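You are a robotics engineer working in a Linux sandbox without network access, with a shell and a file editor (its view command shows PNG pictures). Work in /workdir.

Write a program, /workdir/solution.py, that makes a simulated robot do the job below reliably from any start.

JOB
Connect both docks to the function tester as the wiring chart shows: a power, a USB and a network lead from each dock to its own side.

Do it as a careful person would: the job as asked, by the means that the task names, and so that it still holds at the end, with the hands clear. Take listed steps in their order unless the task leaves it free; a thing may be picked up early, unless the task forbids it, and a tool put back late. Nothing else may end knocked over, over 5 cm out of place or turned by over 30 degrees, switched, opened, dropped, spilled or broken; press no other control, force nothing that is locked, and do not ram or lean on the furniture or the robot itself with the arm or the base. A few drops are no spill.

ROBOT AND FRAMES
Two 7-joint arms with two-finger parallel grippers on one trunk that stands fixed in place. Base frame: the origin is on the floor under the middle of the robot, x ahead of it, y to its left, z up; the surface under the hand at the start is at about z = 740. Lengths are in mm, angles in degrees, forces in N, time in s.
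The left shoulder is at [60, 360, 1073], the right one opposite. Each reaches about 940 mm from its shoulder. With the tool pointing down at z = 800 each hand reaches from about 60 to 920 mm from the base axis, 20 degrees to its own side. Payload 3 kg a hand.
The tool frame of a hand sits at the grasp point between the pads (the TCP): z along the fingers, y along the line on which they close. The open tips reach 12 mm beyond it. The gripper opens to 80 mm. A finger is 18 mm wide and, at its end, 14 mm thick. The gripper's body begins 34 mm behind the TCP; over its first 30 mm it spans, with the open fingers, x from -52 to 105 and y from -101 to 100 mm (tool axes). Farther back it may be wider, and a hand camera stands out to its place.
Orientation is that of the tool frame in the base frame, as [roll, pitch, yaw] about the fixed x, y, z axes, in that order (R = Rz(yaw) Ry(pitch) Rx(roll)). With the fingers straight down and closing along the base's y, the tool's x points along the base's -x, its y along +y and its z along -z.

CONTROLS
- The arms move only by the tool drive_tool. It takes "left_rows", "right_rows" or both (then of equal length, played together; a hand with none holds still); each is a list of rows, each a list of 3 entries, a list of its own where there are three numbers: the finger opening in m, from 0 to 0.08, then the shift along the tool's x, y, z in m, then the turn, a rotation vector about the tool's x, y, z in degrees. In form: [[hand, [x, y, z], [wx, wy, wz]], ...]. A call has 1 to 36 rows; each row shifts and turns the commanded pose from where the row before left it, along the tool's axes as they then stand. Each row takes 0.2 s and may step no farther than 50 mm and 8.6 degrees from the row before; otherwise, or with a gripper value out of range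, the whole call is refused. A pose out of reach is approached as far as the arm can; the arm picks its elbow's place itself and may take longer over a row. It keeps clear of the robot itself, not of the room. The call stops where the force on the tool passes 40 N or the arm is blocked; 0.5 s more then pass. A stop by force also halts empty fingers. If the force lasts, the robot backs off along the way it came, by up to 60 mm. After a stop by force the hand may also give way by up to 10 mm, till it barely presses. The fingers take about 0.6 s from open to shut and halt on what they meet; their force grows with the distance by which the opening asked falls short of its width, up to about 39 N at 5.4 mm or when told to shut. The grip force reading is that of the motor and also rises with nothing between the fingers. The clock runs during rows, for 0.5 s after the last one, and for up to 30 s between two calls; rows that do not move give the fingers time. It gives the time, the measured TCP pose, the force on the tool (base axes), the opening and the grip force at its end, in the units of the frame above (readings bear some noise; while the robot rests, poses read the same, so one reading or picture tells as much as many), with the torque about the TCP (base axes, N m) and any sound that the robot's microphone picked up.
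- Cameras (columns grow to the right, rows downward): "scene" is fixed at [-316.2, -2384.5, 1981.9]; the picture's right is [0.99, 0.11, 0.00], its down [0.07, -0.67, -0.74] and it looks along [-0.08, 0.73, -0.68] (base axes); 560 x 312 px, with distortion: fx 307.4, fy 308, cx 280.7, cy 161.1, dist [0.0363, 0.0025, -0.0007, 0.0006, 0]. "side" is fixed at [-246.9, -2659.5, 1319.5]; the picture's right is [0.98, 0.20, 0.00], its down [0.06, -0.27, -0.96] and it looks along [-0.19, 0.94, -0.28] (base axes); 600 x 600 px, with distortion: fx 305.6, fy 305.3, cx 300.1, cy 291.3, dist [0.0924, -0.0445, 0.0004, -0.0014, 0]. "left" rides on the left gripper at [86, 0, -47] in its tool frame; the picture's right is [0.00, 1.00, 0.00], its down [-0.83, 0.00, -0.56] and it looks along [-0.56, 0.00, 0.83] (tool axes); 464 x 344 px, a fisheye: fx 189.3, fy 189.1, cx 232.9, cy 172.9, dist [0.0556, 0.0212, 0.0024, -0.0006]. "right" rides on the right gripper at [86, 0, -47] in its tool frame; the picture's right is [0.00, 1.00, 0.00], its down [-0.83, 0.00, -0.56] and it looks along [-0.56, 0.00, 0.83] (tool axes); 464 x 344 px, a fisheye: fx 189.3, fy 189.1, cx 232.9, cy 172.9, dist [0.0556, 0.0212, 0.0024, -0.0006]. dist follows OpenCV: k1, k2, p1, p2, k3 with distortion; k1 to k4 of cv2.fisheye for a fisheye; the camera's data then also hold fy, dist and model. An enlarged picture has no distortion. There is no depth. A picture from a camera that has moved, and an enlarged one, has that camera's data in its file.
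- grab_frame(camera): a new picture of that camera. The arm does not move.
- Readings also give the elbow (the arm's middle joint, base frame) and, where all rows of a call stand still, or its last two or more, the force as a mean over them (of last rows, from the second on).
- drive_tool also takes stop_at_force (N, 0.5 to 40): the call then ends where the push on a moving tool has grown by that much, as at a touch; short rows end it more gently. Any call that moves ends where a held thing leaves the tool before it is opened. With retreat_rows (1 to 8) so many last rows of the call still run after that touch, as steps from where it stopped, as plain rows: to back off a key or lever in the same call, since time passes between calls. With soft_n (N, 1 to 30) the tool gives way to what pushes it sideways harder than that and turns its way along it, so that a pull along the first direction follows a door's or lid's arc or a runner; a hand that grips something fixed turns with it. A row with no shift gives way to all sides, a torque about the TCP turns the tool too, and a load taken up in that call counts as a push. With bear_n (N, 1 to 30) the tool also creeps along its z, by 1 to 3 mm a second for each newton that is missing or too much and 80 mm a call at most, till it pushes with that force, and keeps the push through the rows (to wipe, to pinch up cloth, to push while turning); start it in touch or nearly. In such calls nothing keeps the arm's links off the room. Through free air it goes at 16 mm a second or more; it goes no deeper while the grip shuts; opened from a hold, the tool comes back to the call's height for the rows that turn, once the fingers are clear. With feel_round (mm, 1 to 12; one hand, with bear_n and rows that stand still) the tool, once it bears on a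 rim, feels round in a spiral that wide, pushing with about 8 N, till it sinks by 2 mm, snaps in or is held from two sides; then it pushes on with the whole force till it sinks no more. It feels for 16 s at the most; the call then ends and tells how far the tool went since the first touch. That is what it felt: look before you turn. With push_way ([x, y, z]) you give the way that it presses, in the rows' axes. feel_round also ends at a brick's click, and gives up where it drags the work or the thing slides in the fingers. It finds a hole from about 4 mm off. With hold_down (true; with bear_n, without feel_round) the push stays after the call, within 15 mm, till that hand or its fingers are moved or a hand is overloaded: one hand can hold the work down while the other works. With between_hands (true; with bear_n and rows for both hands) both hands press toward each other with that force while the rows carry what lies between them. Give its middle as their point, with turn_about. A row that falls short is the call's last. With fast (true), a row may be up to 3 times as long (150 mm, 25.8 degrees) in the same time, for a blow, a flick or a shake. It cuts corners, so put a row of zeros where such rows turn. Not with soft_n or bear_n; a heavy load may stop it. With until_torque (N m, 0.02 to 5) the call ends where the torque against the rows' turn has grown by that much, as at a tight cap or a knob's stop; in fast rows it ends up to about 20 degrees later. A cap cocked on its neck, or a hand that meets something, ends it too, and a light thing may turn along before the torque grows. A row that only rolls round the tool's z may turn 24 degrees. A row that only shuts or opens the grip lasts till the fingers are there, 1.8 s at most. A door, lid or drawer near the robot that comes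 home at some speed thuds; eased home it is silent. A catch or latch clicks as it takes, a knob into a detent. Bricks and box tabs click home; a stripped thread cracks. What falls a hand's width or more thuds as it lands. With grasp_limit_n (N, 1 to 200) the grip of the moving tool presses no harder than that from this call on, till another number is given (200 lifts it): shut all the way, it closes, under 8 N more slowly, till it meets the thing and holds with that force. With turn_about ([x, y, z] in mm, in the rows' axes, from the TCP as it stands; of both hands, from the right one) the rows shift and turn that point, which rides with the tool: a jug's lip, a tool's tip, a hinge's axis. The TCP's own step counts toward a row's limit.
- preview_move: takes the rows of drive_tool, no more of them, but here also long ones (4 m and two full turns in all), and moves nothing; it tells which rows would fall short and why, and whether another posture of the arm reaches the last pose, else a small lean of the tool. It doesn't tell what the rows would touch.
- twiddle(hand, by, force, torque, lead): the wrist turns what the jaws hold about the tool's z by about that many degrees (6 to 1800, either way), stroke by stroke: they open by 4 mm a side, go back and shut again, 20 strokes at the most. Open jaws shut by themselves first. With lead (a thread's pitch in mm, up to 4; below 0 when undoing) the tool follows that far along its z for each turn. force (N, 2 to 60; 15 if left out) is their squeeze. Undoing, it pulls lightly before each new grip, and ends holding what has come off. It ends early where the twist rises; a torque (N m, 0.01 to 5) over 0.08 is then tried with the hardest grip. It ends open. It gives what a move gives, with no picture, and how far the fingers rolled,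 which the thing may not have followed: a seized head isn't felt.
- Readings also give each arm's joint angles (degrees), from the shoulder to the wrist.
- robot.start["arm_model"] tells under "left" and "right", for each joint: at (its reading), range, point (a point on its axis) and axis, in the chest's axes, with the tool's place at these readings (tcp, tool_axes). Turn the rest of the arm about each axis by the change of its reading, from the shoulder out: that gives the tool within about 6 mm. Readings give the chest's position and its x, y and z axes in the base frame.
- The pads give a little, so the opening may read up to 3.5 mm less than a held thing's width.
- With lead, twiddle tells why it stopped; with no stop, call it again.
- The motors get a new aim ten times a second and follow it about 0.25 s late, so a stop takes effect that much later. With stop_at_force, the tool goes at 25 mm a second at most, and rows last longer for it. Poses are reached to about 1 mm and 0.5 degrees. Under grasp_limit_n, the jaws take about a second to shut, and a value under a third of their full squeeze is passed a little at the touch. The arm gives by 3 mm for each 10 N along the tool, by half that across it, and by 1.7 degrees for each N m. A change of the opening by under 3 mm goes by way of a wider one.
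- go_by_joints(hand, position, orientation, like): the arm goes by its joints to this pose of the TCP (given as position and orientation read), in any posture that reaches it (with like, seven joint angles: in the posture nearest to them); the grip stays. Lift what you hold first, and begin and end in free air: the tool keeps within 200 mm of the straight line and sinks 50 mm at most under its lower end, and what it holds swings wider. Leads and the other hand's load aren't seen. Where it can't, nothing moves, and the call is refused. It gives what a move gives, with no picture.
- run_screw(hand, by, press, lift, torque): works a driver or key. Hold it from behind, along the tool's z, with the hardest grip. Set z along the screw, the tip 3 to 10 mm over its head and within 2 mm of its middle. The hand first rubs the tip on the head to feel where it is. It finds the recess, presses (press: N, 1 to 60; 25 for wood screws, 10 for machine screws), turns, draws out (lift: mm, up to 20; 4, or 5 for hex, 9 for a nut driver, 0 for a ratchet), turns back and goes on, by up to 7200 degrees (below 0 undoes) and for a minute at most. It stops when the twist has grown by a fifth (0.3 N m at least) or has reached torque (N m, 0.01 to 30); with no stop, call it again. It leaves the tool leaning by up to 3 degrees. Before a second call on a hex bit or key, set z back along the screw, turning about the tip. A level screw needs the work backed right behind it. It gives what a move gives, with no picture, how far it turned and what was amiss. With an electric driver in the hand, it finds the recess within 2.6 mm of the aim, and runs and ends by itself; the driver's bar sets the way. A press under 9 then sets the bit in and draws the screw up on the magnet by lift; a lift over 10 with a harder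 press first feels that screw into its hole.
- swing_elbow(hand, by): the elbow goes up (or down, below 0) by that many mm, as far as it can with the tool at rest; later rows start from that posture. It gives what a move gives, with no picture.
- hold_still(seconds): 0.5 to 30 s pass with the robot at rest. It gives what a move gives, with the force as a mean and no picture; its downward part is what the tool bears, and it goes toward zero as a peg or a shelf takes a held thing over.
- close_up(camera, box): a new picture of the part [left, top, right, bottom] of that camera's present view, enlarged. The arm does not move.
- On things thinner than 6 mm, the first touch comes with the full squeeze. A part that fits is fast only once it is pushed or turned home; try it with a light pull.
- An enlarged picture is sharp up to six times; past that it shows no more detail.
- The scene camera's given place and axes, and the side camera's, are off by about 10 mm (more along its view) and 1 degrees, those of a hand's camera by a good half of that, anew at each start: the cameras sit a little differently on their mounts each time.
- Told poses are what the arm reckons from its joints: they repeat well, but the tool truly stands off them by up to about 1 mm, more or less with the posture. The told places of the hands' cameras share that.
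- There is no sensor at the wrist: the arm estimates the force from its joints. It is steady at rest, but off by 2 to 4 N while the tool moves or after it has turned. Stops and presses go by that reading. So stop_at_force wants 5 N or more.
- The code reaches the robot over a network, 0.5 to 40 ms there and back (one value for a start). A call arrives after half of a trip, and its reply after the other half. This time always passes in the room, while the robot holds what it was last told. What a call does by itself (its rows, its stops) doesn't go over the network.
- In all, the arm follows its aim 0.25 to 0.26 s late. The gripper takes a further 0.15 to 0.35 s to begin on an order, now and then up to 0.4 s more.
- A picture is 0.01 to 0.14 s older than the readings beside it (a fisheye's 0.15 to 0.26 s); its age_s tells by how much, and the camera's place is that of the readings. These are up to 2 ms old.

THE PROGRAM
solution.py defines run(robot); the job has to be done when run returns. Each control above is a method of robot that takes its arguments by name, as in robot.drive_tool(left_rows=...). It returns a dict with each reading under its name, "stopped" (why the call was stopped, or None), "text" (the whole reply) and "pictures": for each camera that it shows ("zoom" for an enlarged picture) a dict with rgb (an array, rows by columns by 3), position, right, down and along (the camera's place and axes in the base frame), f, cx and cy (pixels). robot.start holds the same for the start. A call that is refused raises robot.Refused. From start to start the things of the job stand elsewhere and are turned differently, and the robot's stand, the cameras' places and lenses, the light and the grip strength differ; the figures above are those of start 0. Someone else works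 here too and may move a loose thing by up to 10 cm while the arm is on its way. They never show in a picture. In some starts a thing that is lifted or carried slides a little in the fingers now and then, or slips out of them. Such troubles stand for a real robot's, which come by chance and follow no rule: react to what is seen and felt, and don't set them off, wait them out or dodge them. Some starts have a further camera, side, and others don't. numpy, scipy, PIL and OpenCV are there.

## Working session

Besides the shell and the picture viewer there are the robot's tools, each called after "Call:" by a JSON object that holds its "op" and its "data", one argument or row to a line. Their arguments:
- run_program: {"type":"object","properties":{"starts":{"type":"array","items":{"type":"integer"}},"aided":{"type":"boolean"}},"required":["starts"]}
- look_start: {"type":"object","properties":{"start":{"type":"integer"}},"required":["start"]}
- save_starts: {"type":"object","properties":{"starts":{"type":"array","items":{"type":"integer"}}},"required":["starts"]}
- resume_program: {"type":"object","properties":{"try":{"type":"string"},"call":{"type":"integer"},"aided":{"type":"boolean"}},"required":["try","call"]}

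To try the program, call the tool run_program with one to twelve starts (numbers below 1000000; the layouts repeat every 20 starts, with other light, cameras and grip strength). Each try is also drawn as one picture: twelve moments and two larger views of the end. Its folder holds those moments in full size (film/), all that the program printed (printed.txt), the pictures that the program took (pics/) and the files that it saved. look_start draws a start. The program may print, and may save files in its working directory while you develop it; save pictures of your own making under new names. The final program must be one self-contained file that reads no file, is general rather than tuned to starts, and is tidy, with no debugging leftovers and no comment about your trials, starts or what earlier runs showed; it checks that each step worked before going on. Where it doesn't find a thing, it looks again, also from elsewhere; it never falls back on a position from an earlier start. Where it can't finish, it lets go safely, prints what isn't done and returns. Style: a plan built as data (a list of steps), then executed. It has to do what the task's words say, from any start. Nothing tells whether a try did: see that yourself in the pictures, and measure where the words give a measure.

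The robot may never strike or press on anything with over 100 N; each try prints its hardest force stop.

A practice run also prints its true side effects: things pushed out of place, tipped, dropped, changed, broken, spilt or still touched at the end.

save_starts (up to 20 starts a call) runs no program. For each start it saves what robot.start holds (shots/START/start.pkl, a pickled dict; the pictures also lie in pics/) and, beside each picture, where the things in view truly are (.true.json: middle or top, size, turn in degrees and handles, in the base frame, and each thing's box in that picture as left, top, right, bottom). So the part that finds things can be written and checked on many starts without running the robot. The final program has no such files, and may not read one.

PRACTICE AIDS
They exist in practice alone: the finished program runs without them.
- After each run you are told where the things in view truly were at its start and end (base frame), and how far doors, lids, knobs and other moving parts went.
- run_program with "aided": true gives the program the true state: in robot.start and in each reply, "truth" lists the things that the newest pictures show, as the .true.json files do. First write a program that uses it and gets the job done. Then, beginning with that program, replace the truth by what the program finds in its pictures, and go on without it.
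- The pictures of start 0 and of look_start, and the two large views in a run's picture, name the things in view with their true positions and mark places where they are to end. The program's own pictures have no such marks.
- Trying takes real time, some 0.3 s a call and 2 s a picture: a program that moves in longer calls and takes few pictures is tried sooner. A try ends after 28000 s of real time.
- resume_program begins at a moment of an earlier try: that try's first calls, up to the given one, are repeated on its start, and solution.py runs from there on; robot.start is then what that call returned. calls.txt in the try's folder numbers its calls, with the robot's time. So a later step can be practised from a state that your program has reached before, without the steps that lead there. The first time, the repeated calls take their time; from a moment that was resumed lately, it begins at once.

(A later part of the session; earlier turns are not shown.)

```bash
    slope = -offsets[weighted.argmax()] / (length - 2.3) if rear[weighted.argmax()] > 0.05 else 0.0
    note("  held: lift %.1f (%.2f) pitch %.1f (%.2f)" % (lift, front.max(), np.degrees(slope), rear[weighted.argmax()]))
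    return height + lift + slope * (1.3 + kind.nose[0]), np.degrees(np.arctan(slope))


def seating_gap(view, panel, kind, offset):
    """How far a plug stands out from its seat, seen from above; None where no plug shows there."""
    length, width, _ = kind.body
    x, y = np.meshgrid(np.arange(-60, -4, 0.25), np.arange(-width / 2 + 1, width / 2 - 0.9, 0.25))
    level = mat_brightness(view.rgb)
    colours = tints(view.sample(panel.point(x, offset + y)) / level, 0.6)
    tint = colours.pop(kind.name)
    signs = np.where(sum(colours.values()) > 0.3, 0.0, 2 * tint - 1)
    gaps = np.arange(-2, 12, 0.25)
    scores = [(signs * np.where(x > -length - gap, 1, -1.0 * (abs(y) > 4.2)))[x > -length - 14].sum() for gap in gaps]
    gap = gaps[np.argmax(scores)]
    return gap if signs[(x > -length - gap) & (x < -4 - gap)].mean() > 0.4 else None

E
cat > p4.py <<'E'

# ---------------------------------------------------------------- the job

# Views of the sockets for calibration: y aimed at, half width shown, distance, yaw, elevation, tilt, roll.
SURVEY_VIEWS = ((140, 135, 260, 0, 38, 15, 0), (140, 135, 220, 25, 35, 15, 0), (140, 135, 220, -25, 35, 15, 0),
                (140, 135, 220, 0, 35, 15, 20), (140, 135, 220, 0, 35, 15, -20), (140, 135, 210, 0, 50, -10, 0),
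                (70, 55, 170, 0, 28, 20, 0), (220, 55, 170, 0, 28, 20, 0))

# Places of the camera over an arm's own half of the mat (x, y, height); the first two cover most of it.
LOOKOUTS = ((-190, 60, 290), (-190, 280, 290), (-40, 340, 290), (-130, 170, 250), (-130, -60, 290), (-200, 380, 250))


def pair_misfit(first, second):
    """How unlike two plugs lie to the two ends of a lead that is laid out in a U."""
    along, across, _ = (second.middle - first.middle) @ turn("z", first.yaw)
    return abs(along) + abs(abs(across) - 52) + abs(wrapped(first.yaw - second.yaw)) / 2


def distance_to(plug, places):
    return min((np.linalg.norm((plug.middle - place)[:2]) for place in places), default=np.inf)


def merged(plugs):
    """The best sighting of each plug."""
    kept = []
    for plug in sorted(plugs, key=lambda plug: -plug.score):
        if distance_to(plug, [other.middle for other in kept]) > 16:
            kept.append(plug)
    return kept


class Job:
    def __init__(self, robot):
        self.arms = {hand: Arm(robot, hand) for hand in ("left", "right")}
        self.panel = None
        self.seated = {}      # socket's y on the panel -> kind of the plug that snapped into it
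        self.sightings = []   # loose plugs seen before any lead was touched
        self.places = {}      # (side, lead's name) -> where its loose plugs were last seen
        self.charts = []      # the newest overviews

    # ------------------------------------------------------------ moving about

    def boxes(self, but=None):
        return FIXTURES + [((-kind.body[0] - 6, 0), (y - kind.body[1] / 2, y + kind.body[1] / 2),
                            SOCKET_HEIGHT + kind.body[2] / 2) for y, kind in self.seated.items() if y != but]

    def is_clear(self, arm, poses, opening, margin=1.0):
        way = [poses[0]] + [pose for leg in zip(poses, poses[1:]) for pose in waypoints(*leg, 12.0, 6.0)]
        return all(clearance(arm.panel, self.boxes(), pose, opening) > margin for pose in way)

    def fly(self, arm, pose):
        """Takes the hand to a pose, over the devices where the straight way is not clear."""
        panel = arm.panel or self.panel
        floor = (panel.mat_z if panel else BENCH_Z) + 150
        way = [shifted(end, (floor - end.position[2]) * UP) for end in (arm.aim, pose) if end.position[2] < floor - 5]
        arm.travel(*way, pose)

    def park(self, arm, _=None):
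        middle = self.panel.origin[1] if self.panel else 0.0
        self.fly(arm, Pose(np.array([400.0, middle + 340 * arm.side, 1220.0]), tool_axes()))

    def let_go(self, arm):
        """Lays down whatever the hand holds and lifts it clear of the leads."""
        if arm.panel is None:
            return
        if arm.opening == 0:
            if arm.width > 2 and arm.panel.local(arm.pose.position)[0] < -50:
                self.lower(arm, arm.aim.position)
            arm.grip(min(arm.width + 6, 40.0))
        rise = arm.panel.mat_z + 100 - arm.aim.position[2]
        if rise > 0:
            arm.slide(arm.aim.position + rise * UP, stop_at_force=20)

    def lower(self, arm, spot):
        """Lets the fingertips down till they touch, and stays just above that."""
        goal = np.array([*spot[:2], arm.panel.mat_z + TIP])
        if not arm.slide(goal + 12 * UP, step=5, stop_at_force=12):
            arm.slide(goal - 6 * UP, step=1.2, stop_at_force=6)
        arm.slide(np.array([*spot[:2], arm.pose.position[2] + 1]), rest=1)

    # ------------------------------------------------------------ looking

    def survey(self, arm, _=None):
        """Finds the sockets and measures how the arm's camera sits."""
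        rough = self.panel or self.search_panel(arm)
        arm.chain.elbow_room = rough.origin[1] + WALL - 125 if arm.side > 0 else 520.0
        views = []
        for y, half, distance, yaw, elevation, tilt, roll in SURVEY_VIEWS:
            pose = aimed(rough.point(0, arm.side * y), distance, rough.yaw + arm.side * yaw, elevation, tilt, arm.side * roll)
            if arm.reaches(pose):
                arm.travel(pose)
                arm.settle()
                views.append(arm.look_at(rough.point(0, arm.side * y) + corners([0], 2 * half, 40) @ rough.axes.T))
        arm.mount, arm.panel = calibrate(views, rough, arm.side)
        self.panel = arm.panel
        arm.grip(30.0)

    def search_panel(self, arm):
        for x, y, z, tilt in ((420, 60, 960, 18), (460, 150, 980, 15), (400, 0, 1020, 12)):
            arm.travel(Pose(np.array([x, arm.side * y, z], float), tool_axes(0, tilt)))
            arm.settle()
            try:
                return locate_panel(arm.look())
            except Trouble:
                continue
        raise Trouble("the sockets were not found")

    def overviews(self, arm):
        """Yields charts of the mat from one lookout after the other."""
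        self.charts = []
        for x, y, height in LOOKOUTS:
            spot = arm.panel.point(x, arm.side * y, height)
            poses = [aimed(spot, 0, arm.panel.yaw, 90, tilt) for tilt in (-8, -16)]
            pose = next((pose for pose in poses if arm.reaches(pose)), None)
            if pose is not None:
                self.fly(arm, pose)
                arm.settle()
                middle = arm.panel.point(x + 60, arm.side * y, -SOCKET_HEIGHT)
                view = arm.look_at(middle + corners((-150, 150), 300, 0) @ arm.panel.axes.T)
                self.charts.append(Chart(arm.panel, view, middle, 220))
                yield self.charts[-1]

    def loose_plugs(self, chart, kind):
        seated = [chart.panel.point(-other.body[0] / 2, y) for y, other in self.seated.items() if other is kind]
        return chart.plugs(kind, seated)

    def take_stock(self, arm, _=None):
        """Notes where the plugs lie on the arm's half of the mat."""
        for number, chart in enumerate(self.overviews(arm)):
            self.sightings += [plug for kind in KINDS.values() for plug in self.loose_plugs(chart, kind) if plug.score > 1]
            if number == 2:
                break

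    def share_out(self, *_):
        """Pairs the plugs into leads and gives each side those nearer to it."""
        for kind in KINDS.values():
            plugs = merged([plug for plug in self.sightings if plug.kind is kind])[:4]
            leads = []
            while len(plugs) > 1 and len(leads) < 2:
                pair = min(combinations(range(len(plugs)), 2), key=lambda pair: pair_misfit(*(plugs[k] for k in pair)))
                if pair_misfit(*(plugs[k] for k in pair)) > 60:
                    break
                leads.append([plugs[k].middle for k in pair])
                plugs = [plug for k, plug in enumerate(plugs) if k not in pair]
            leads += [[plug.middle] for plug in plugs]
            leads.sort(key=lambda lead: self.panel.local(np.mean(lead, axis=0))[1])
            for side, lead in ((-1, leads[:1]), (1, leads[-1:])):
                mine = len(leads) > 1 or (leads and side * self.panel.local(lead[0][0])[1] > 0)
                self.places[side, kind.name] = lead[0] if mine else []
            note("stock", kind.name, [[self.panel.local(p)[:2].round().tolist() for p in self.places[side, kind.name]] for side in (-1, 1)])

    def find_lead(self, arm, kind, count):
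        """The loose plugs of this arm's lead, told from those of the other side's by where these lay."""
        own = self.places.get((arm.side, kind.name), []) + [arm.panel.point(-60, arm.side * y) for y in kind.sockets]
        seen, mine = [], []
        for number, chart in enumerate(self.overviews(arm)):
            seen = merged(seen + self.loose_plugs(chart, kind))
            mine, unseen = list(seen), []
            for place in self.places.get((-arm.side, kind.name), []):
                near = min(range(len(mine)), key=lambda k: distance_to(mine[k], [place]), default=None)
                if near is not None and distance_to(mine[near], [place]) < 30:
                    mine.pop(near)
                else:
                    unseen.append(place)
            mine = [plug for plug in mine if distance_to(plug, own) < distance_to(plug, unseen)]
            mine.sort(key=lambda plug: distance_to(plug, own) / 300 - min(plug.score, 1.2))
            if number > 0 and sum(plug.score > 1.05 for plug in mine) >= count:
                break
        if not mine:
            raise Trouble("no loose %s plug was found" % kind.name)
        self.places[arm.side, kind.name] = [plug.middle for plug in mine[:count]]
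        note("found", [(arm.panel.local(p.middle)[:2].round().tolist(), int(p.yaw), round(float(p.score), 2)) for p in mine], number)
        return mine[:count]

    def examine(self, arm, plug):
        """Takes a close look at a plug from above; returns it with a chart of what lies round it."""
        poses = [aimed(plug.middle, 225, arm.panel.yaw, elevation, tilt) for elevation, tilt in ((82, -15), (72, -5), (88, -25))]
        pose = next((pose for pose in poses if arm.reaches(pose)), None)
        if pose is None:
            raise Trouble("the %s plug lies out of reach" % plug.kind.name)
        self.fly(arm, pose)
        arm.settle()
        middle = plug.middle - 30 * heading(plug.yaw)
        chart = Chart(arm.panel, arm.look_at(middle + corners((-80, 80), 160, 0)), middle, 110)
        near = [other for other in self.loose_plugs(chart, plug.kind) if distance_to(other, [plug.middle]) < 20]
        if not near:
            raise Trouble("the %s plug is no longer where it was" % plug.kind.name)
        return fit_plug(chart, near[0]), chart

    # ------------------------------------------------------------ picking up

    def best_grasp(self, arm, chart, plug, holds, tilts, shunned):
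        """The reachable grasp with the least under the fingers; holds are (cost, spot, yaw, thickness)."""
        own = chart.covered_by(plug, 2.0)
        cables = np.max(list(chart.tints.values()), axis=0) * ~own
        others = [other for kind in KINDS.values() for other in self.loose_plugs(chart, kind)
                  if other.score > 1 and distance_to(other, [plug.middle]) > 8]
        solids = sum((chart.covered_by(other, 1.0) for other in others), np.zeros(own.shape))
        grasps = []
        for (cost, spot, yaw, thickness), swing, slack in product(holds, (0, 8, -8, 16, -16, 24, -24), (12, 8, 4.5)):
            opening = thickness + slack + 26 * np.sin(np.radians(abs(swing)))

            def share(layer, inner, outer):
                across = np.linspace(inner, outer, 8)
                return chart.at(layer, patch(spot, yaw + swing, np.arange(-9, 14), np.r_[across, -across])).mean()

            under = share(solids + (own if thickness == CABLE else 0), thickness / 2, opening / 2 + 16)
            cost += (abs(swing) / 16 + (12 - slack) / 15 + 60 * under + 6 * share(cables, opening / 2, opening / 2 + 15)
                     + 12 * share(cables, thickness / 2 + 2, opening / 2))
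            for tilt in tilts:
                pose = Pose(np.array([*spot[:2], arm.panel.mat_z + TIP]), tool_axes(yaw + swing, tilt))
                again = sum(np.linalg.norm(pose.position - old.pose.position) < 6 and abs(old.opening - opening) < 2
                            for old in shunned)
                grasps.append(Grasp(cost + abs(tilt - tilts[0]) / 20 + again, pose, opening, thickness))
        for grasp in sorted(grasps, key=lambda grasp: grasp.cost)[:1500]:
            above = shifted(grasp.pose, 55 * UP)
            if (clearance(arm.panel, self.boxes(), grasp.pose, grasp.opening) > 2.5
                    and self.is_clear(arm, [grasp.pose, shifted(above, 80 * UP)], grasp.opening, 2.5)
                    and arm.reaches(grasp.pose, above)):
                return grasp
        return None

    def pick_up(self, arm, grasp):
        arm.grip(grasp.opening)
        self.fly(arm, shifted(grasp.pose, 45 * UP))
        self.lower(arm, grasp.pose.position)
        arm.grip(0.0)
        note("  grasp: cost %.1f open %.0f yaw %.0f z %.1f width %.1f" % (grasp.cost, grasp.opening, tool_yaw(grasp.pose.rotation), arm.pose.position[2] - arm.panel.mat_z - TIP - 1, arm.width))
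        if not arm.holds(grasp.thickness):
            raise Trouble("the fingers shut to %.1f mm instead of %.0f mm" % (arm.width, grasp.thickness))

    def carry(self, arm, goal, thickness):
        """Lifts what the hand holds and takes it to a pose, by a way that keeps the hand off the devices."""
        start, opening = arm.aim, max(thickness, 2.0)
        lifted = shifted(start, max(arm.panel.mat_z + TIP + 55 - start.position[2], 0) * UP)
        for retreat, rise in ((0, 0), (40, 0), (80, 0), (40, 50)):
            between = Pose(lifted.position - retreat * arm.panel.inward + rise * UP, goal.rotation)
            way = [lifted] + [between] * (retreat > 0) + [goal]
            if self.is_clear(arm, way, opening):
                break
        else:
            raise Trouble("there is no clear way to carry the plug")
        if arm.slide(lifted.position, step=5, stop_at_force=10):
            raise Trouble("the lead is caught")
        arm.travel(*way[1:])
        if not arm.holds(thickness):
            raise Trouble("the lead slipped from the fingers")

    def lay_down(self, arm, plug, grasp, socket):
        """Lays a held lead down so that its plug comes to lie in the open; plug is as it lay when grasped."""
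        panel, kind = arm.panel, plug.kind
        anchors = [panel.point(-kind.body[0], y) for y, other in self.seated.items() if other is kind and y * arm.side > 0]
        yaw = panel.yaw + np.clip(wrapped(plug.yaw - panel.yaw), -25, 25)
        spin = turn("z", yaw - plug.yaw)
        clutter = [np.max([tint for name, tint in chart.tints.items() if name != kind.name], axis=0) for chart in self.charts]
        spots = []
        for x, y in product(range(-210, -69, 15), range(-30, 361, 15)):
            spot = panel.point(x, arm.side * y, plug.middle[2] - panel.origin[2])
            around = patch(spot, yaw, np.arange(-30, 31, 2), np.arange(-30, 31, 2))
            litter = max((chart.at(layer, around).mean() for chart, layer in zip(self.charts, clutter)), default=0)
            way = np.linalg.norm(spot - plug.middle)
            if way > 30 and all(np.linalg.norm(spot - anchor) < 240 for anchor in anchors):
                spots.append((30 * litter + way / 100 + abs(arm.side * y - socket) / 300, x, y, spot))
        for *_, spot in sorted(spots):
            later = Pose(np.array([*spot[:2], panel.mat_z + TIP]), tool_axes(yaw, TILT))
            goal = Pose(spot + spin @ (grasp.pose.position - plug.middle), spin @ grasp.pose.rotation)
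            above = shifted(goal, 50 * UP)
            if (clearance(panel, self.boxes(), later, 30) > 12 and clearance(panel, self.boxes(), goal, 30) > 5
                    and panel.local(goal.position)[0] > -270
                    and arm.reaches(Pose(later.position - 20 * panel.inward, later.rotation), goal, above)):
                note("  lay down at", panel.local(spot)[:2].round(), round(yaw))
                self.carry(arm, above, grasp.thickness)
                self.places[arm.side, kind.name].append(spot)
                return self.let_go(arm)
        raise Trouble("there is no open place for the %s plug" % kind.name)

    def draw_out(self, arm, chart, plug, socket, shunned):
        """Moves a plug that cannot be gripped for plugging to where it can, by its body or by its cable."""
        spot, width = plug.middle - HOLD_BACK * heading(plug.yaw), plug.kind.body[1]
        on_body = 2.0 * sum(old.thickness != CABLE for old in shunned)
        holds = [(on_body, spot, plug.yaw, width), (on_body + 1, spot, plug.yaw + 180, width)]
        holds += [(1.5 + number / 8, point, yaw, CABLE) for number, (point, yaw) in enumerate(chart.trace(plug))][1::2]
        grasp = self.best_grasp(arm, chart, plug, holds, (10, 20, 0, -10), shunned)
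        if grasp is None:
            raise Trouble("the %s lead cannot be gripped anywhere" % plug.kind.name)
        shunned.append(grasp)
        note("  draw out by", grasp.thickness, "at", np.linalg.norm((grasp.pose.position - plug.middle)[:2]).round())
        self.pick_up(arm, grasp)
        if arm.panel.local(plug.middle)[0] > -70:
            arm.slide(arm.aim.position - 25 * arm.panel.inward + 12 * UP, step=5, stop_at_force=10)
        self.lay_down(arm, plug, grasp, socket)

    # ------------------------------------------------------------ plugging in

    def home_pose(self, arm, kind, socket, height):
        """Where the hand is when a plug that it holds at this height above the TCP is seated."""
        return Pose(arm.panel.point(-kind.body[0] / 2 - HOLD_BACK, socket, -height), tool_axes(arm.panel.yaw, TILT))

    def line_up(self, arm, kind, socket, height):
        """Brings the held plug before its socket and measures how it sits in the fingers."""
        home, inward, shots = self.home_pose(arm, kind, socket, height), arm.panel.inward, []
        for back, rise in ((45, 27), (24, 14), (15, 0)):
            pose = shifted(home, rise * UP - (kind.nose[0] + back) * inward)
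            if not shots:
                self.carry(arm, pose, kind.body[1])
            elif arm.slide(pose.position, step=5, rest=1, stop_at_force=12):
                raise Trouble("the way to the socket is blocked")
            frame = arm.pose.position + (corners((-12, 20), 26, 30) + (height - 2) * UP) @ held_frame(arm.pose).T
            shots.append((arm.look_at(frame), arm.pose))
        if not arm.holds(kind.body[1]):
            raise Trouble("the plug slipped from the fingers")
        height, pitch = measure_held(shots, kind, height) or (height, 0.0)
        home = self.home_pose(arm, kind, socket, height)
        if abs(pitch) > 10 or clearance(arm.panel, FIXTURES, home, kind.body[1]) < 1:
            raise Trouble("the plug sits askew in the fingers")
        return home

    def push_home(self, arm, home):
        """Pushes the held plug into the socket, feeling for it if need be; tells whether it snapped in."""
        inward, snaps = arm.panel.inward, arm.snaps
        arm.slide(home.position + 4 * inward, step=0.8, rest=1, stop_at_force=12)
        note("  push:", (arm.panel.local(arm.pose.position) - arm.panel.local(home.position)).round(1), arm.snaps > snaps)
        if arm.snaps == snaps:
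            arm.bear(inward, 13, feel_round=4)
            note("  feel:", (arm.panel.local(arm.pose.position) - arm.panel.local(home.position)).round(1), arm.snaps > snaps)
        return arm.snaps > snaps

    def release(self, arm, kind):
        """Takes the push off a seated plug, opens and lifts the hand away."""
        arm.slide(arm.pose.position - 0.3 * arm.panel.inward, rest=1)
        arm.grip(kind.body[1] + 6)
        arm.slide(arm.aim.position + 55 * UP - 12 * arm.panel.inward, step=8)

    def insert(self, arm, kind, socket):
        height = kind.body[2] / 2 - np.clip(arm.pose.position[2] - arm.panel.mat_z, TIP, TIP + 6)
        for _ in range(2):
            home = self.line_up(arm, kind, socket, height)
            before = home.position - (kind.nose[0] + 5) * arm.panel.inward
            arm.slide(before, step=3, rest=1, stop_at_force=10)
            if self.push_home(arm, home):
                self.seated[socket] = kind
                return self.release(arm, kind)
            arm.slide(arm.pose.position - 26 * arm.panel.inward, step=3)
        raise Trouble("the %s plug did not snap in" % kind.name)

    def plug_in(self, arm, kind, sockets, shunned):
        """Plugs one end of a lead in, or moves it to where it can be picked up for that."""
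        def outward(plug):
            return arm.side * arm.panel.local(plug.middle)[1]

        plugs = sorted(self.find_lead(arm, kind, len(sockets)), key=outward)
        moves = [(0.0, plugs[0], min(sockets, key=lambda y: abs(abs(y) - outward(plugs[0]))))]
        if len(plugs) == 2:
            # The first plug goes away from the second, so that the cable does not cross itself.
            moves = sorted([(abs(sockets[0]) - outward(plugs[0]), plugs[0], sockets[0]),
                            (outward(plugs[1]) - abs(sockets[1]), plugs[1], sockets[1])], key=lambda move: move[0])
        for crossing, plug, socket in moves:
            if crossing > 0 and plug is not moves[0][1]:
                break
            plug, chart = self.examine(arm, plug)
            holds = [(abs(back - HOLD_BACK) / 2, plug.middle - back * heading(plug.yaw), plug.yaw, kind.body[1])
                     for back in (HOLD_BACK, HOLD_BACK + 3)]
            grasp = self.best_grasp(arm, chart, plug, holds, (TILT,), shunned)
            note(" plug", arm.panel.local(plug.middle)[:2].round(), round(plug.yaw), "fit %.2f" % plug.score, "->", socket, grasp and round(grasp.cost, 1))
            tries = sum(np.linalg.norm(old.pose.position - plug.middle) < 30 for old in shunned)
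            if grasp is not None and grasp.cost < 4 and tries < 2:
                break
            grasp, fallback = None, (chart, plug, socket)
        if grasp is None:
            return self.draw_out(arm, *fallback, shunned)
        shunned.append(grasp)
        self.pick_up(arm, grasp)
        try:
            self.insert(arm, kind, socket)
        except Trouble:
            if arm.holds(kind.body[1]):
                arm.slide(arm.aim.position - 10 * arm.panel.inward)
                self.lay_down(arm, plug, grasp, socket)
            raise

    def empty_sockets(self, arm, kind):
        return [arm.side * y for y in kind.sockets if arm.side * y not in self.seated]

    def connect(self, arm, kind):
        """Plugs both ends of one lead in."""
        shunned = []
        for _ in range(10):
            sockets = self.empty_sockets(arm, kind)
            if not sockets:
                return
            note("==", arm.hand, kind.name, sockets)
            try:
                self.plug_in(arm, kind, sockets, shunned)
            except Trouble as trouble:
                print("%s %s lead: %s" % (arm.hand, kind.name, trouble))
                self.let_go(arm)
        if self.empty_sockets(arm, kind):
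            raise Trouble("the lead is not plugged in")

    def reseat(self, arm, kind, socket, gap):
        """Grips a plug in its socket and pushes it home; tells whether there was one."""
        home = self.home_pose(arm, kind, socket, kind.body[2] / 2 - TIP - 1)
        hold = shifted(home, -gap * arm.panel.inward)
        arm.grip(kind.body[1] + 7)
        self.fly(arm, shifted(hold, 45 * UP - 10 * arm.panel.inward))
        arm.slide(hold.position, step=3, rest=1, stop_at_force=8)
        arm.grip(0.0)
        there = arm.holds(kind.body[1])
        if there:
            arm.bear(arm.panel.inward, 13)
        self.release(arm, kind)
        return there

    def inspect(self, arm, _=None):
        """Looks at every plug of one side from above, and puts right what has come loose."""
        for _ in range(3):
            faults = []
            for y in (68, 220):
                self.fly(arm, aimed(arm.panel.point(-8, arm.side * y), 215, arm.panel.yaw, 90, -12))
                arm.settle()
                view = arm.look_at(arm.panel.point(-40, arm.side * y) + corners((-50, 40), 110, 0) @ arm.panel.axes.T)
                gaps = {socket: seating_gap(view, arm.panel, kind, socket)
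                        for socket, kind in self.seated.items() if abs(socket - arm.side * y) < 40}
                note("inspect", gaps)
                faults += [(socket, gap or 0.0) for socket, gap in gaps.items() if gap is None or gap > 1.3]
            if not faults:
                return
            for socket, gap in faults:
                kind = self.seated[socket]
                if not self.reseat(arm, kind, socket, gap):
                    del self.seated[socket]
                    self.connect(arm, kind)
        raise Trouble("not every plug is seen to be seated")


def make_plan():
    plan = [Step("park", "right", None), Step("survey", "left", None), Step("take_stock", "left", None),
            Step("park", "left", None), Step("survey", "right", None), Step("take_stock", "right", None),
            Step("share_out", "right", None)]
    for hand in ("right", "left"):
        plan += [Step("connect", hand, lead) for lead in KINDS]
        plan += [Step("inspect", hand, None), Step("park", hand, None)]
    return plan + [Step("inspect", "right", None), Step("park", "right", None)]


def run(robot):
    job, undone = Job(robot), []
    note_job(job)
    for step in make_plan():
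        arm = job.arms[step.hand]
        for _ in range(2):
            try:
                getattr(job, step.action)(arm, KINDS.get(step.lead))
                break
            except Trouble as trouble:
                print("%s: %s" % (" ".join(filter(None, step)), trouble))
                job.let_go(arm)
        else:
            undone.append(step)
    for step in undone:
        print("Not done:", " ".join(filter(None, step)))
    if not undone:
        print("All six leads are plugged in.")
E
cat > dbg.py <<'E'


import builtins
np.set_printoptions(precision=2, suppress=True, linewidth=200)
LOG = open('log.txt', 'w'); CALLS = [0]
def note(*a): builtins.print(*a, file=LOG, flush=True)
def print(*a): builtins.print(CALLS[0], *a); note('!!', CALLS[0], *a)
def note_job(job):
    robot = job.arms['left'].robot
    def wrap(name):
        f = getattr(robot, name)
        def g(**k):
            CALLS[0] += 1
            r = f(**k)
            if name == 'close_up': note('    pic', CALLS[0])
            return r
        setattr(robot, name, g)
    for name in ('drive_tool', 'go_by_joints', 'hold_still', 'close_up', 'grab_frame'): wrap(name)
def note_reply(arm, r):
    ex = [l[:130] for l in r['text'].split('\n') if not l.startswith(('left_','right_','clock','chest','left joints','right joints','stopped','heard: snap','the left tool went','the right tool went'))]
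    st = r['stopped'] or ''
    if ex or (st and 'as much as was asked' not in st and 'it sank' not in st): note('   *', CALLS[0], arm.hand[0], arm.pose.position, 'F', arm.force, 'w', arm.width, st[:110], ex or '')
E
cat > ../build.sh <<'E'
cd /workdir/src; cat p0.py p1.py p2.py p3.py p4.py dbg.py > ../solution.py; python3 -m py_compile ../solution.py
E
sh ../build.sh; cd ..; python3 - <<'E'
exec(open('src/p0.py').read())
R=tool_axes(0,20)@turn('y',8); print(R[:,2], tool_axes(0,12)[:,2])
P=Panel(600,0,775.6,0)
for k in KINDS.values():
    for y in k.sockets: print(k.name,y,clearance(P,FIXTURES,Pose(P.point(-k.body[0]/2-4,y,15.6-k.body[2]/2),tool_axes(0,20)),k.body[1]))
E
```

```text
[ 0.20791169  0.         -0.9781476 ] [ 0.20791169  0.         -0.9781476 ]
power 104.0 6.122564979670187
power 184.0 6.122564979670187
USB 68.0 6.122564979670187
USB 220.0 6.122564979670187
network 32.0 5.122564979670187
network 256.0 5.122564979670187
```

```bash
cd /workdir && wc -l src/*.py solution.py && cat src/p0.py
```

```text
    22 src/dbg.py
   131 src/p0.py
   156 src/p1.py
   116 src/p2.py
   188 src/p3.py
   463 src/p4.py
    67 src/x_phys.py
    31 src/x_survey.py
    71 src/x_tol.py
    65 src/x_tray.py
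  1076 solution.py
  2386 total
"""Wires both docks to the function tester: a power, a USB and a network lead for each side.

Each arm measures the sockets and its own camera, picks the plugs from the mat one by one, pushes each
home till it snaps, and inspects its work. Lengths are in mm, angles in degrees and forces in N.
"""
from collections import namedtuple
from itertools import combinations, product

import cv2
import numpy as np
from scipy.optimize import least_squares
from scipy.spatial.transform import Rotation

UP = np.array([0.0, 0.0, 1.0])
CAMERA = np.array([86.0, 0.0, -47.0])  # a hand camera's place in the tool frame
BENCH_Z = 740.0       # rough height of the bench, to begin the search with
SOCKET_HEIGHT = 35.6  # of all sockets above the mat
WALL = 530.0          # from the tester's middle to the wall on its left
CABLE = 4.0           # a cable's thickness
TILT = 20.0           # a level plug is held with this lean, which keeps the hand off the devices
HOLD_BACK = 4.0       # the TCP holds a plug this far behind the middle of its body
TIP = 14.6            # the fingertips reach this far below the TCP

# body, nose: length, width, height; hole: half width, half height;
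# sockets: distance from the tester's middle to its own socket and to the dock's, as the chart pairs them.
Kind = namedtuple("Kind", "name body nose hole sockets")
KINDS = {kind.name: kind for kind in (
    Kind("power", (28.0, 12.0, 12.0), (9.0, 5.5, 5.5), (3.0, 3.0), (104.0, 184.0)),
    Kind("USB", (28.0, 17.0, 9.0), (9.0, 12.0, 4.5), (6.3, 2.6), (68.0, 220.0)),
    Kind("network", (26.0, 15.0, 14.0), (13.0, 11.7, 8.0), (6.2, 4.4), (32.0, 256.0)))}

Pose = namedtuple("Pose", "position rotation")
Plug = namedtuple("Plug", "kind middle yaw score")
Grasp = namedtuple("Grasp", "cost pose opening thickness")
Step = namedtuple("Step", "action hand lead")


class Trouble(Exception):
    """Something did not work out; it may be tried again."""


# ---------------------------------------------------------------- geometry

def turn(axis, degrees):
    return cv2.Rodrigues(np.radians(float(degrees)) * np.eye(3)["xyz".index(axis)])[0]


def tool_axes(yaw=0.0, tilt=0.0, roll=0.0):
    """Fingers down and leaning ahead by tilt, with the camera on the robot's side."""
    return turn("z", yaw) @ turn("x", roll) @ turn("y", -tilt) @ np.diag([-1.0, 1.0, -1.0])


def tool_yaw(rotation):
    return np.degrees(np.arctan2(-rotation[0, 1], rotation[1, 1]))


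def heading(yaw):
    return np.array([np.cos(np.radians(yaw)), np.sin(np.radians(yaw)), 0.0])


def wrapped(degrees):
    return (degrees + 180.0) % 360.0 - 180.0


def shifted(pose, shift):
    return Pose(pose.position + shift, pose.rotation)


def corners(along, width, height):
    return np.array(list(product(along, (-width / 2, width / 2), (-height / 2, height / 2))))


def waypoints(start, end, longest, widest):
    """Evenly spaced poses on the straight way between two poses, the first one left out."""
    shift = end.position - start.position
    spin = Rotation.from_matrix(start.rotation.T @ end.rotation).as_rotvec()
    count = int(max(np.linalg.norm(shift) / longest, np.degrees(np.linalg.norm(spin)) / widest)) + 1
    return [Pose(start.position + shift * k / count, start.rotation @ cv2.Rodrigues(spin * k / count)[0])
            for k in range(1, count + 1)]


def aimed(target, distance, yaw, elevation, tilt, roll=0.0):
    """The pose from which the hand's camera sees the target from a given distance and direction."""
    rotation = tool_axes(yaw, tilt, roll)
    sight = np.cos(np.radians(elevation)) * heading(yaw) - np.sin(np.radians(elevation)) * UP
    return Pose(target - distance * sight - rotation @ CAMERA, rotation)


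class Panel:
    """The common front of tester and docks, at the sockets' height; x runs into the devices, y to the left."""

    def __init__(self, x, y, z, yaw):
        self.yaw = yaw
        self.origin = np.array([x, y, z])
        self.axes = turn("z", yaw)
        self.inward = self.axes[:, 0]
        self.mat_z = z - SOCKET_HEIGHT

    def point(self, x, y, z=0.0):
        return self.origin + np.stack(np.broadcast_arrays(x, y, z), -1) @ self.axes.T

    def local(self, points):
        return (points - self.origin) @ self.axes


# Boxes in the panel's frame (x range, y range, height above the mat): tester, wall, tray, docks and terminals.
FIXTURES = [((0, 110), (-129, 129), 84), ((-900, 400), (WALL, 900), 900), ((-255, 400), (-900, -432), 36)] + [
    (x, sorted((side * inner, side * outer)), top) for side in (1, -1)
    for x, inner, outer, top in (((0, 219), 160, 280, 60), ((12, 219), 170, 270, 100), ((25, 219), 165, 275, 116))]

# Points on the gripper's body and its camera, in the tool frame.
HAND = [(side * x, y, z) for side in (1, -1) for x, z in ((17, -34), (25, -46), (31, -64), (31, -95))
        for y in range(-100, 101, 10)] + [
    (x, side * y, z) for side in (1, 0, -1)
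    for x, y, z in ((-52, 16, -47), (-52, 16, -65), (-52, 16, -82), (95, 10, -50), (109, 10, -70), (76, 10, -63))]


def on_mat(x, y):
    return (x > -280) & (y > -418) & (y < WALL - 5) & ((x < -2) | (abs(y) > 283))


def clearance(panel, boxes, pose, opening):
    """The gap between the hand at a pose and the nearest of the boxes."""
    fingers = [(x, side * (opening / 2 + y), z) for x in (-9, 9) for side in (1, -1)
               for y, z in ((0, 10), (7, 10), (14, 10), (0, 0), (15, 0), (0, -12), (19, -12), (26, -34))]
    points = panel.local(pose.position + np.array(HAND + fingers) @ pose.rotation.T) + SOCKET_HEIGHT * UP
    low = np.array([(x[0], y[0], -50) for x, y, _ in boxes])[:, None]
    high = np.array([(x[1], y[1], top) for x, y, top in boxes])[:, None]
    beyond = np.maximum(low - points, points - high)
    return (np.linalg.norm(np.maximum(beyond, 0), axis=-1) + np.minimum(beyond.max(-1), 0)).min()
```

```bash
cd /workdir && cat src/p1.py
```

```text
# ---------------------------------------------------------------- arms

class Chain:
    """An arm's kinematics, for choosing a posture that is clear of the joints' limits and of the wall."""

    def __init__(self, start, hand, side):
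        model = start["arm_model"][hand]
        self.side = side
        self.home = np.array(model["at"])
        self.low, self.high = np.array(model["range"]).T
        self.points = np.array(model["point"]) + start["chest position"]
        self.axes = np.array(model["axis"]) / np.linalg.norm(model["axis"], axis=1)[:, None]
        self.tcp = np.array(model["tcp"]) + start["chest position"]
        self.tool = np.array(model["tool_axes"]).T
        self.elbow_room = 400.0

    def forward(self, angles):
        turns = Rotation.from_rotvec(self.axes * (angles - self.home)[:, None], degrees=True).as_matrix()
        rotation, shift, joints = np.eye(3), np.zeros(3), []
        for point, step in zip(self.points, turns):
            joints.append(rotation @ point + shift)
            shift = shift + rotation @ (point - step @ point)
            rotation = rotation @ step
        outward = self.side * np.array(joints)[2:5, 1] - self.elbow_room
        return rotation @ self.tcp + shift, rotation @ self.tool, outward

    def posture(self, pose):
        """Joint angles with the elbow turned inward and the wrist flat, or None where there are none."""
        def misfit(angles):
            tcp, axes, outward = self.forward(angles)
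            room = np.minimum(angles - self.low, self.high - angles)
            return np.concatenate([tcp - pose.position, 300 * cv2.Rodrigues(axes @ pose.rotation.T)[0].ravel(),
                                   np.logaddexp(0, outward / 20 + 1), np.logaddexp(0, 3 - room / 3),
                                   [0.015 * angles[4], 0.006 * angles[2]]])

        offset = pose.position - self.points[0]
        bearing = -self.side * np.degrees(np.arctan2(offset[1], offset[0]))
        angles = np.array([bearing + 15, 25, -15, 135, 0, 15, bearing + self.side * tool_yaw(pose.rotation)])
        for attempt in range(40):
            errors = misfit(angles)
            slopes = np.stack([misfit(angles + nudge) - errors for nudge in 0.01 * np.eye(7)], 1) / 0.01
            step = -np.linalg.solve(slopes.T @ slopes + 1e-4 * 1.25 ** attempt * np.eye(7), slopes.T @ errors)
            angles = angles + step / max(1.0, abs(step).max() / 15)
            if abs(step).max() < 0.3:
                break
        reached = np.linalg.norm(misfit(angles)[:6]) < 1.5 and self.forward(angles)[2].max() < 0
        inside = (angles > self.low + 3).all() and (angles < self.high - 3).all()
        plain = angles[1] > -70 and abs(angles[2]) < 85 and abs(angles[4]) < 80
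        return angles if reached and inside and plain else None


class Arm:
    """One arm with its gripper and its hand camera."""

    def __init__(self, robot, hand):
        self.robot, self.hand = robot, hand
        self.side = 1 if hand == "left" else -1
        self.chain = Chain(robot.start, hand, self.side)
        self.panel, self.mount = None, np.zeros(6)
        self.opening, self.snaps = 80.0, 0
        self.read(robot.start)
        self.aim = self.pose
        self.lens = (robot.start["pictures"][hand], self.pose)

    def read(self, reply):
        rotation = Rotation.from_euler("xyz", reply[self.hand + "_orientation"], degrees=True).as_matrix()
        self.pose = Pose(np.array(reply[self.hand + "_position"], float), rotation)
        self.force = np.array(reply[self.hand + "_contact_force"], float)
        self.width = reply[self.hand + "_width"]
        self.angles = np.array(reply[self.hand + "_joint angles"], float)
        self.snaps += "snap" in str(reply.get("heard"))
        note_reply(self, reply)
        return reply["stopped"]

    def call(self, control, **arguments):
        """Runs a control that moves the arm; tells whether it was stopped."""
        try:
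            stopped = self.read(getattr(self.robot, control)(**arguments))
        except self.robot.Refused as refusal:
            self.aim = self.pose
            raise Trouble("a move was refused: %s" % refusal)
        if stopped or np.linalg.norm(self.pose.position - self.aim.position) > 10:
            self.aim = self.pose
        return bool(stopped)

    def reaches(self, *poses):
        return all(self.chain.posture(pose) is not None for pose in poses)

    def travel(self, *poses):
        """Goes through free air along straight lines, in short hops that each have a chosen posture."""
        if not self.reaches(poses[-1]):
            raise Trouble("the %s arm cannot reach there" % self.hand)
        legs = zip((self.aim,) + poses, poses)
        for hop in [hop for start, end in legs for hop in waypoints(start, end, 130.0, 30.0)]:
            for lean in (0, 8, 16, 26):
                goal = Pose(hop.position, hop.rotation @ turn("y", lean))
                posture = self.chain.posture(goal)
                if posture is not None:
                    self.hop(goal, posture)
                    break

    def hop(self, goal, posture):
        count = int(abs(posture - self.angles).max() / 35) + 1
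        start, before = self.aim, self.angles
        spin = cv2.Rodrigues(start.rotation.T @ goal.rotation)[0]
        for share in np.arange(1, count + 1) / count:
            self.aim = Pose(start.position + share * (goal.position - start.position),
                            start.rotation @ cv2.Rodrigues(share * spin)[0])
            orientation = Rotation.from_matrix(self.aim.rotation).as_euler("xyz", degrees=True)
            if self.call("go_by_joints", hand=self.hand, position=self.aim.position.tolist(),
                         orientation=orientation.tolist(), like=(before + share * (posture - before)).tolist()):
                raise Trouble("the %s arm met something on its way" % self.hand)

    def slide(self, position, step=20.0, rest=0, **options):
        """Shifts the tool along a short straight line and rests for some rows; tells whether it was stopped."""
        shift = self.aim.rotation.T @ (position - self.aim.position)
        count = min(int(np.linalg.norm(shift) / step) + 1, 36 - rest)
        self.aim = Pose(position, self.aim.rotation)
        return self.drive([shift / count] * count + [0 * shift] * rest, **options)

    def drive(self, shifts, **options):
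        rows = [[self.opening / 1000, (shift / 1000).tolist(), [0, 0, 0]] for shift in shifts]
        return self.call("drive_tool", **{self.hand + "_rows": rows}, **options)

    def bear(self, way, force, **options):
        """Creeps along a direction of the base frame till the tool pushes with that force."""
        self.drive(np.zeros((8, 3)), bear_n=force, push_way=(self.pose.rotation.T @ way).tolist(), **options)
        self.aim = self.pose

    def grip(self, opening):
        self.opening = opening
        self.drive(np.zeros((2, 3)))

    def holds(self, thickness):
        return self.opening == 0 and -1.5 < self.width - thickness < 1.0

    def settle(self):
        self.call("hold_still", seconds=0.5)

    def look(self):
        return View(self.robot.grab_frame(camera=self.hand)["pictures"][self.hand], self.mount)

    def look_at(self, points):
        """An enlarged picture that shows the given points."""
        picture, pose = self.lens
        moved = self.pose.rotation @ pose.rotation.T
        camera = dict(picture, position=self.pose.position + moved @ (picture["position"] - pose.position))
        camera.update({name: moved @ picture[name] for name in ("right", "down", "along")})
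        pixels = View(camera, self.mount).project(points)
        size = np.array(picture["rgb"].shape[1::-1])
        low = np.clip(pixels.min(0), (60, 20), size - (80, 40))
        high = np.clip(pixels.max(0), low + 12, size - (60, 20))
        box = [int(value) for value in (*low, *(high + 1))]
        return View(self.robot.close_up(camera=self.hand, box=box)["pictures"]["zoom"], self.mount)
```

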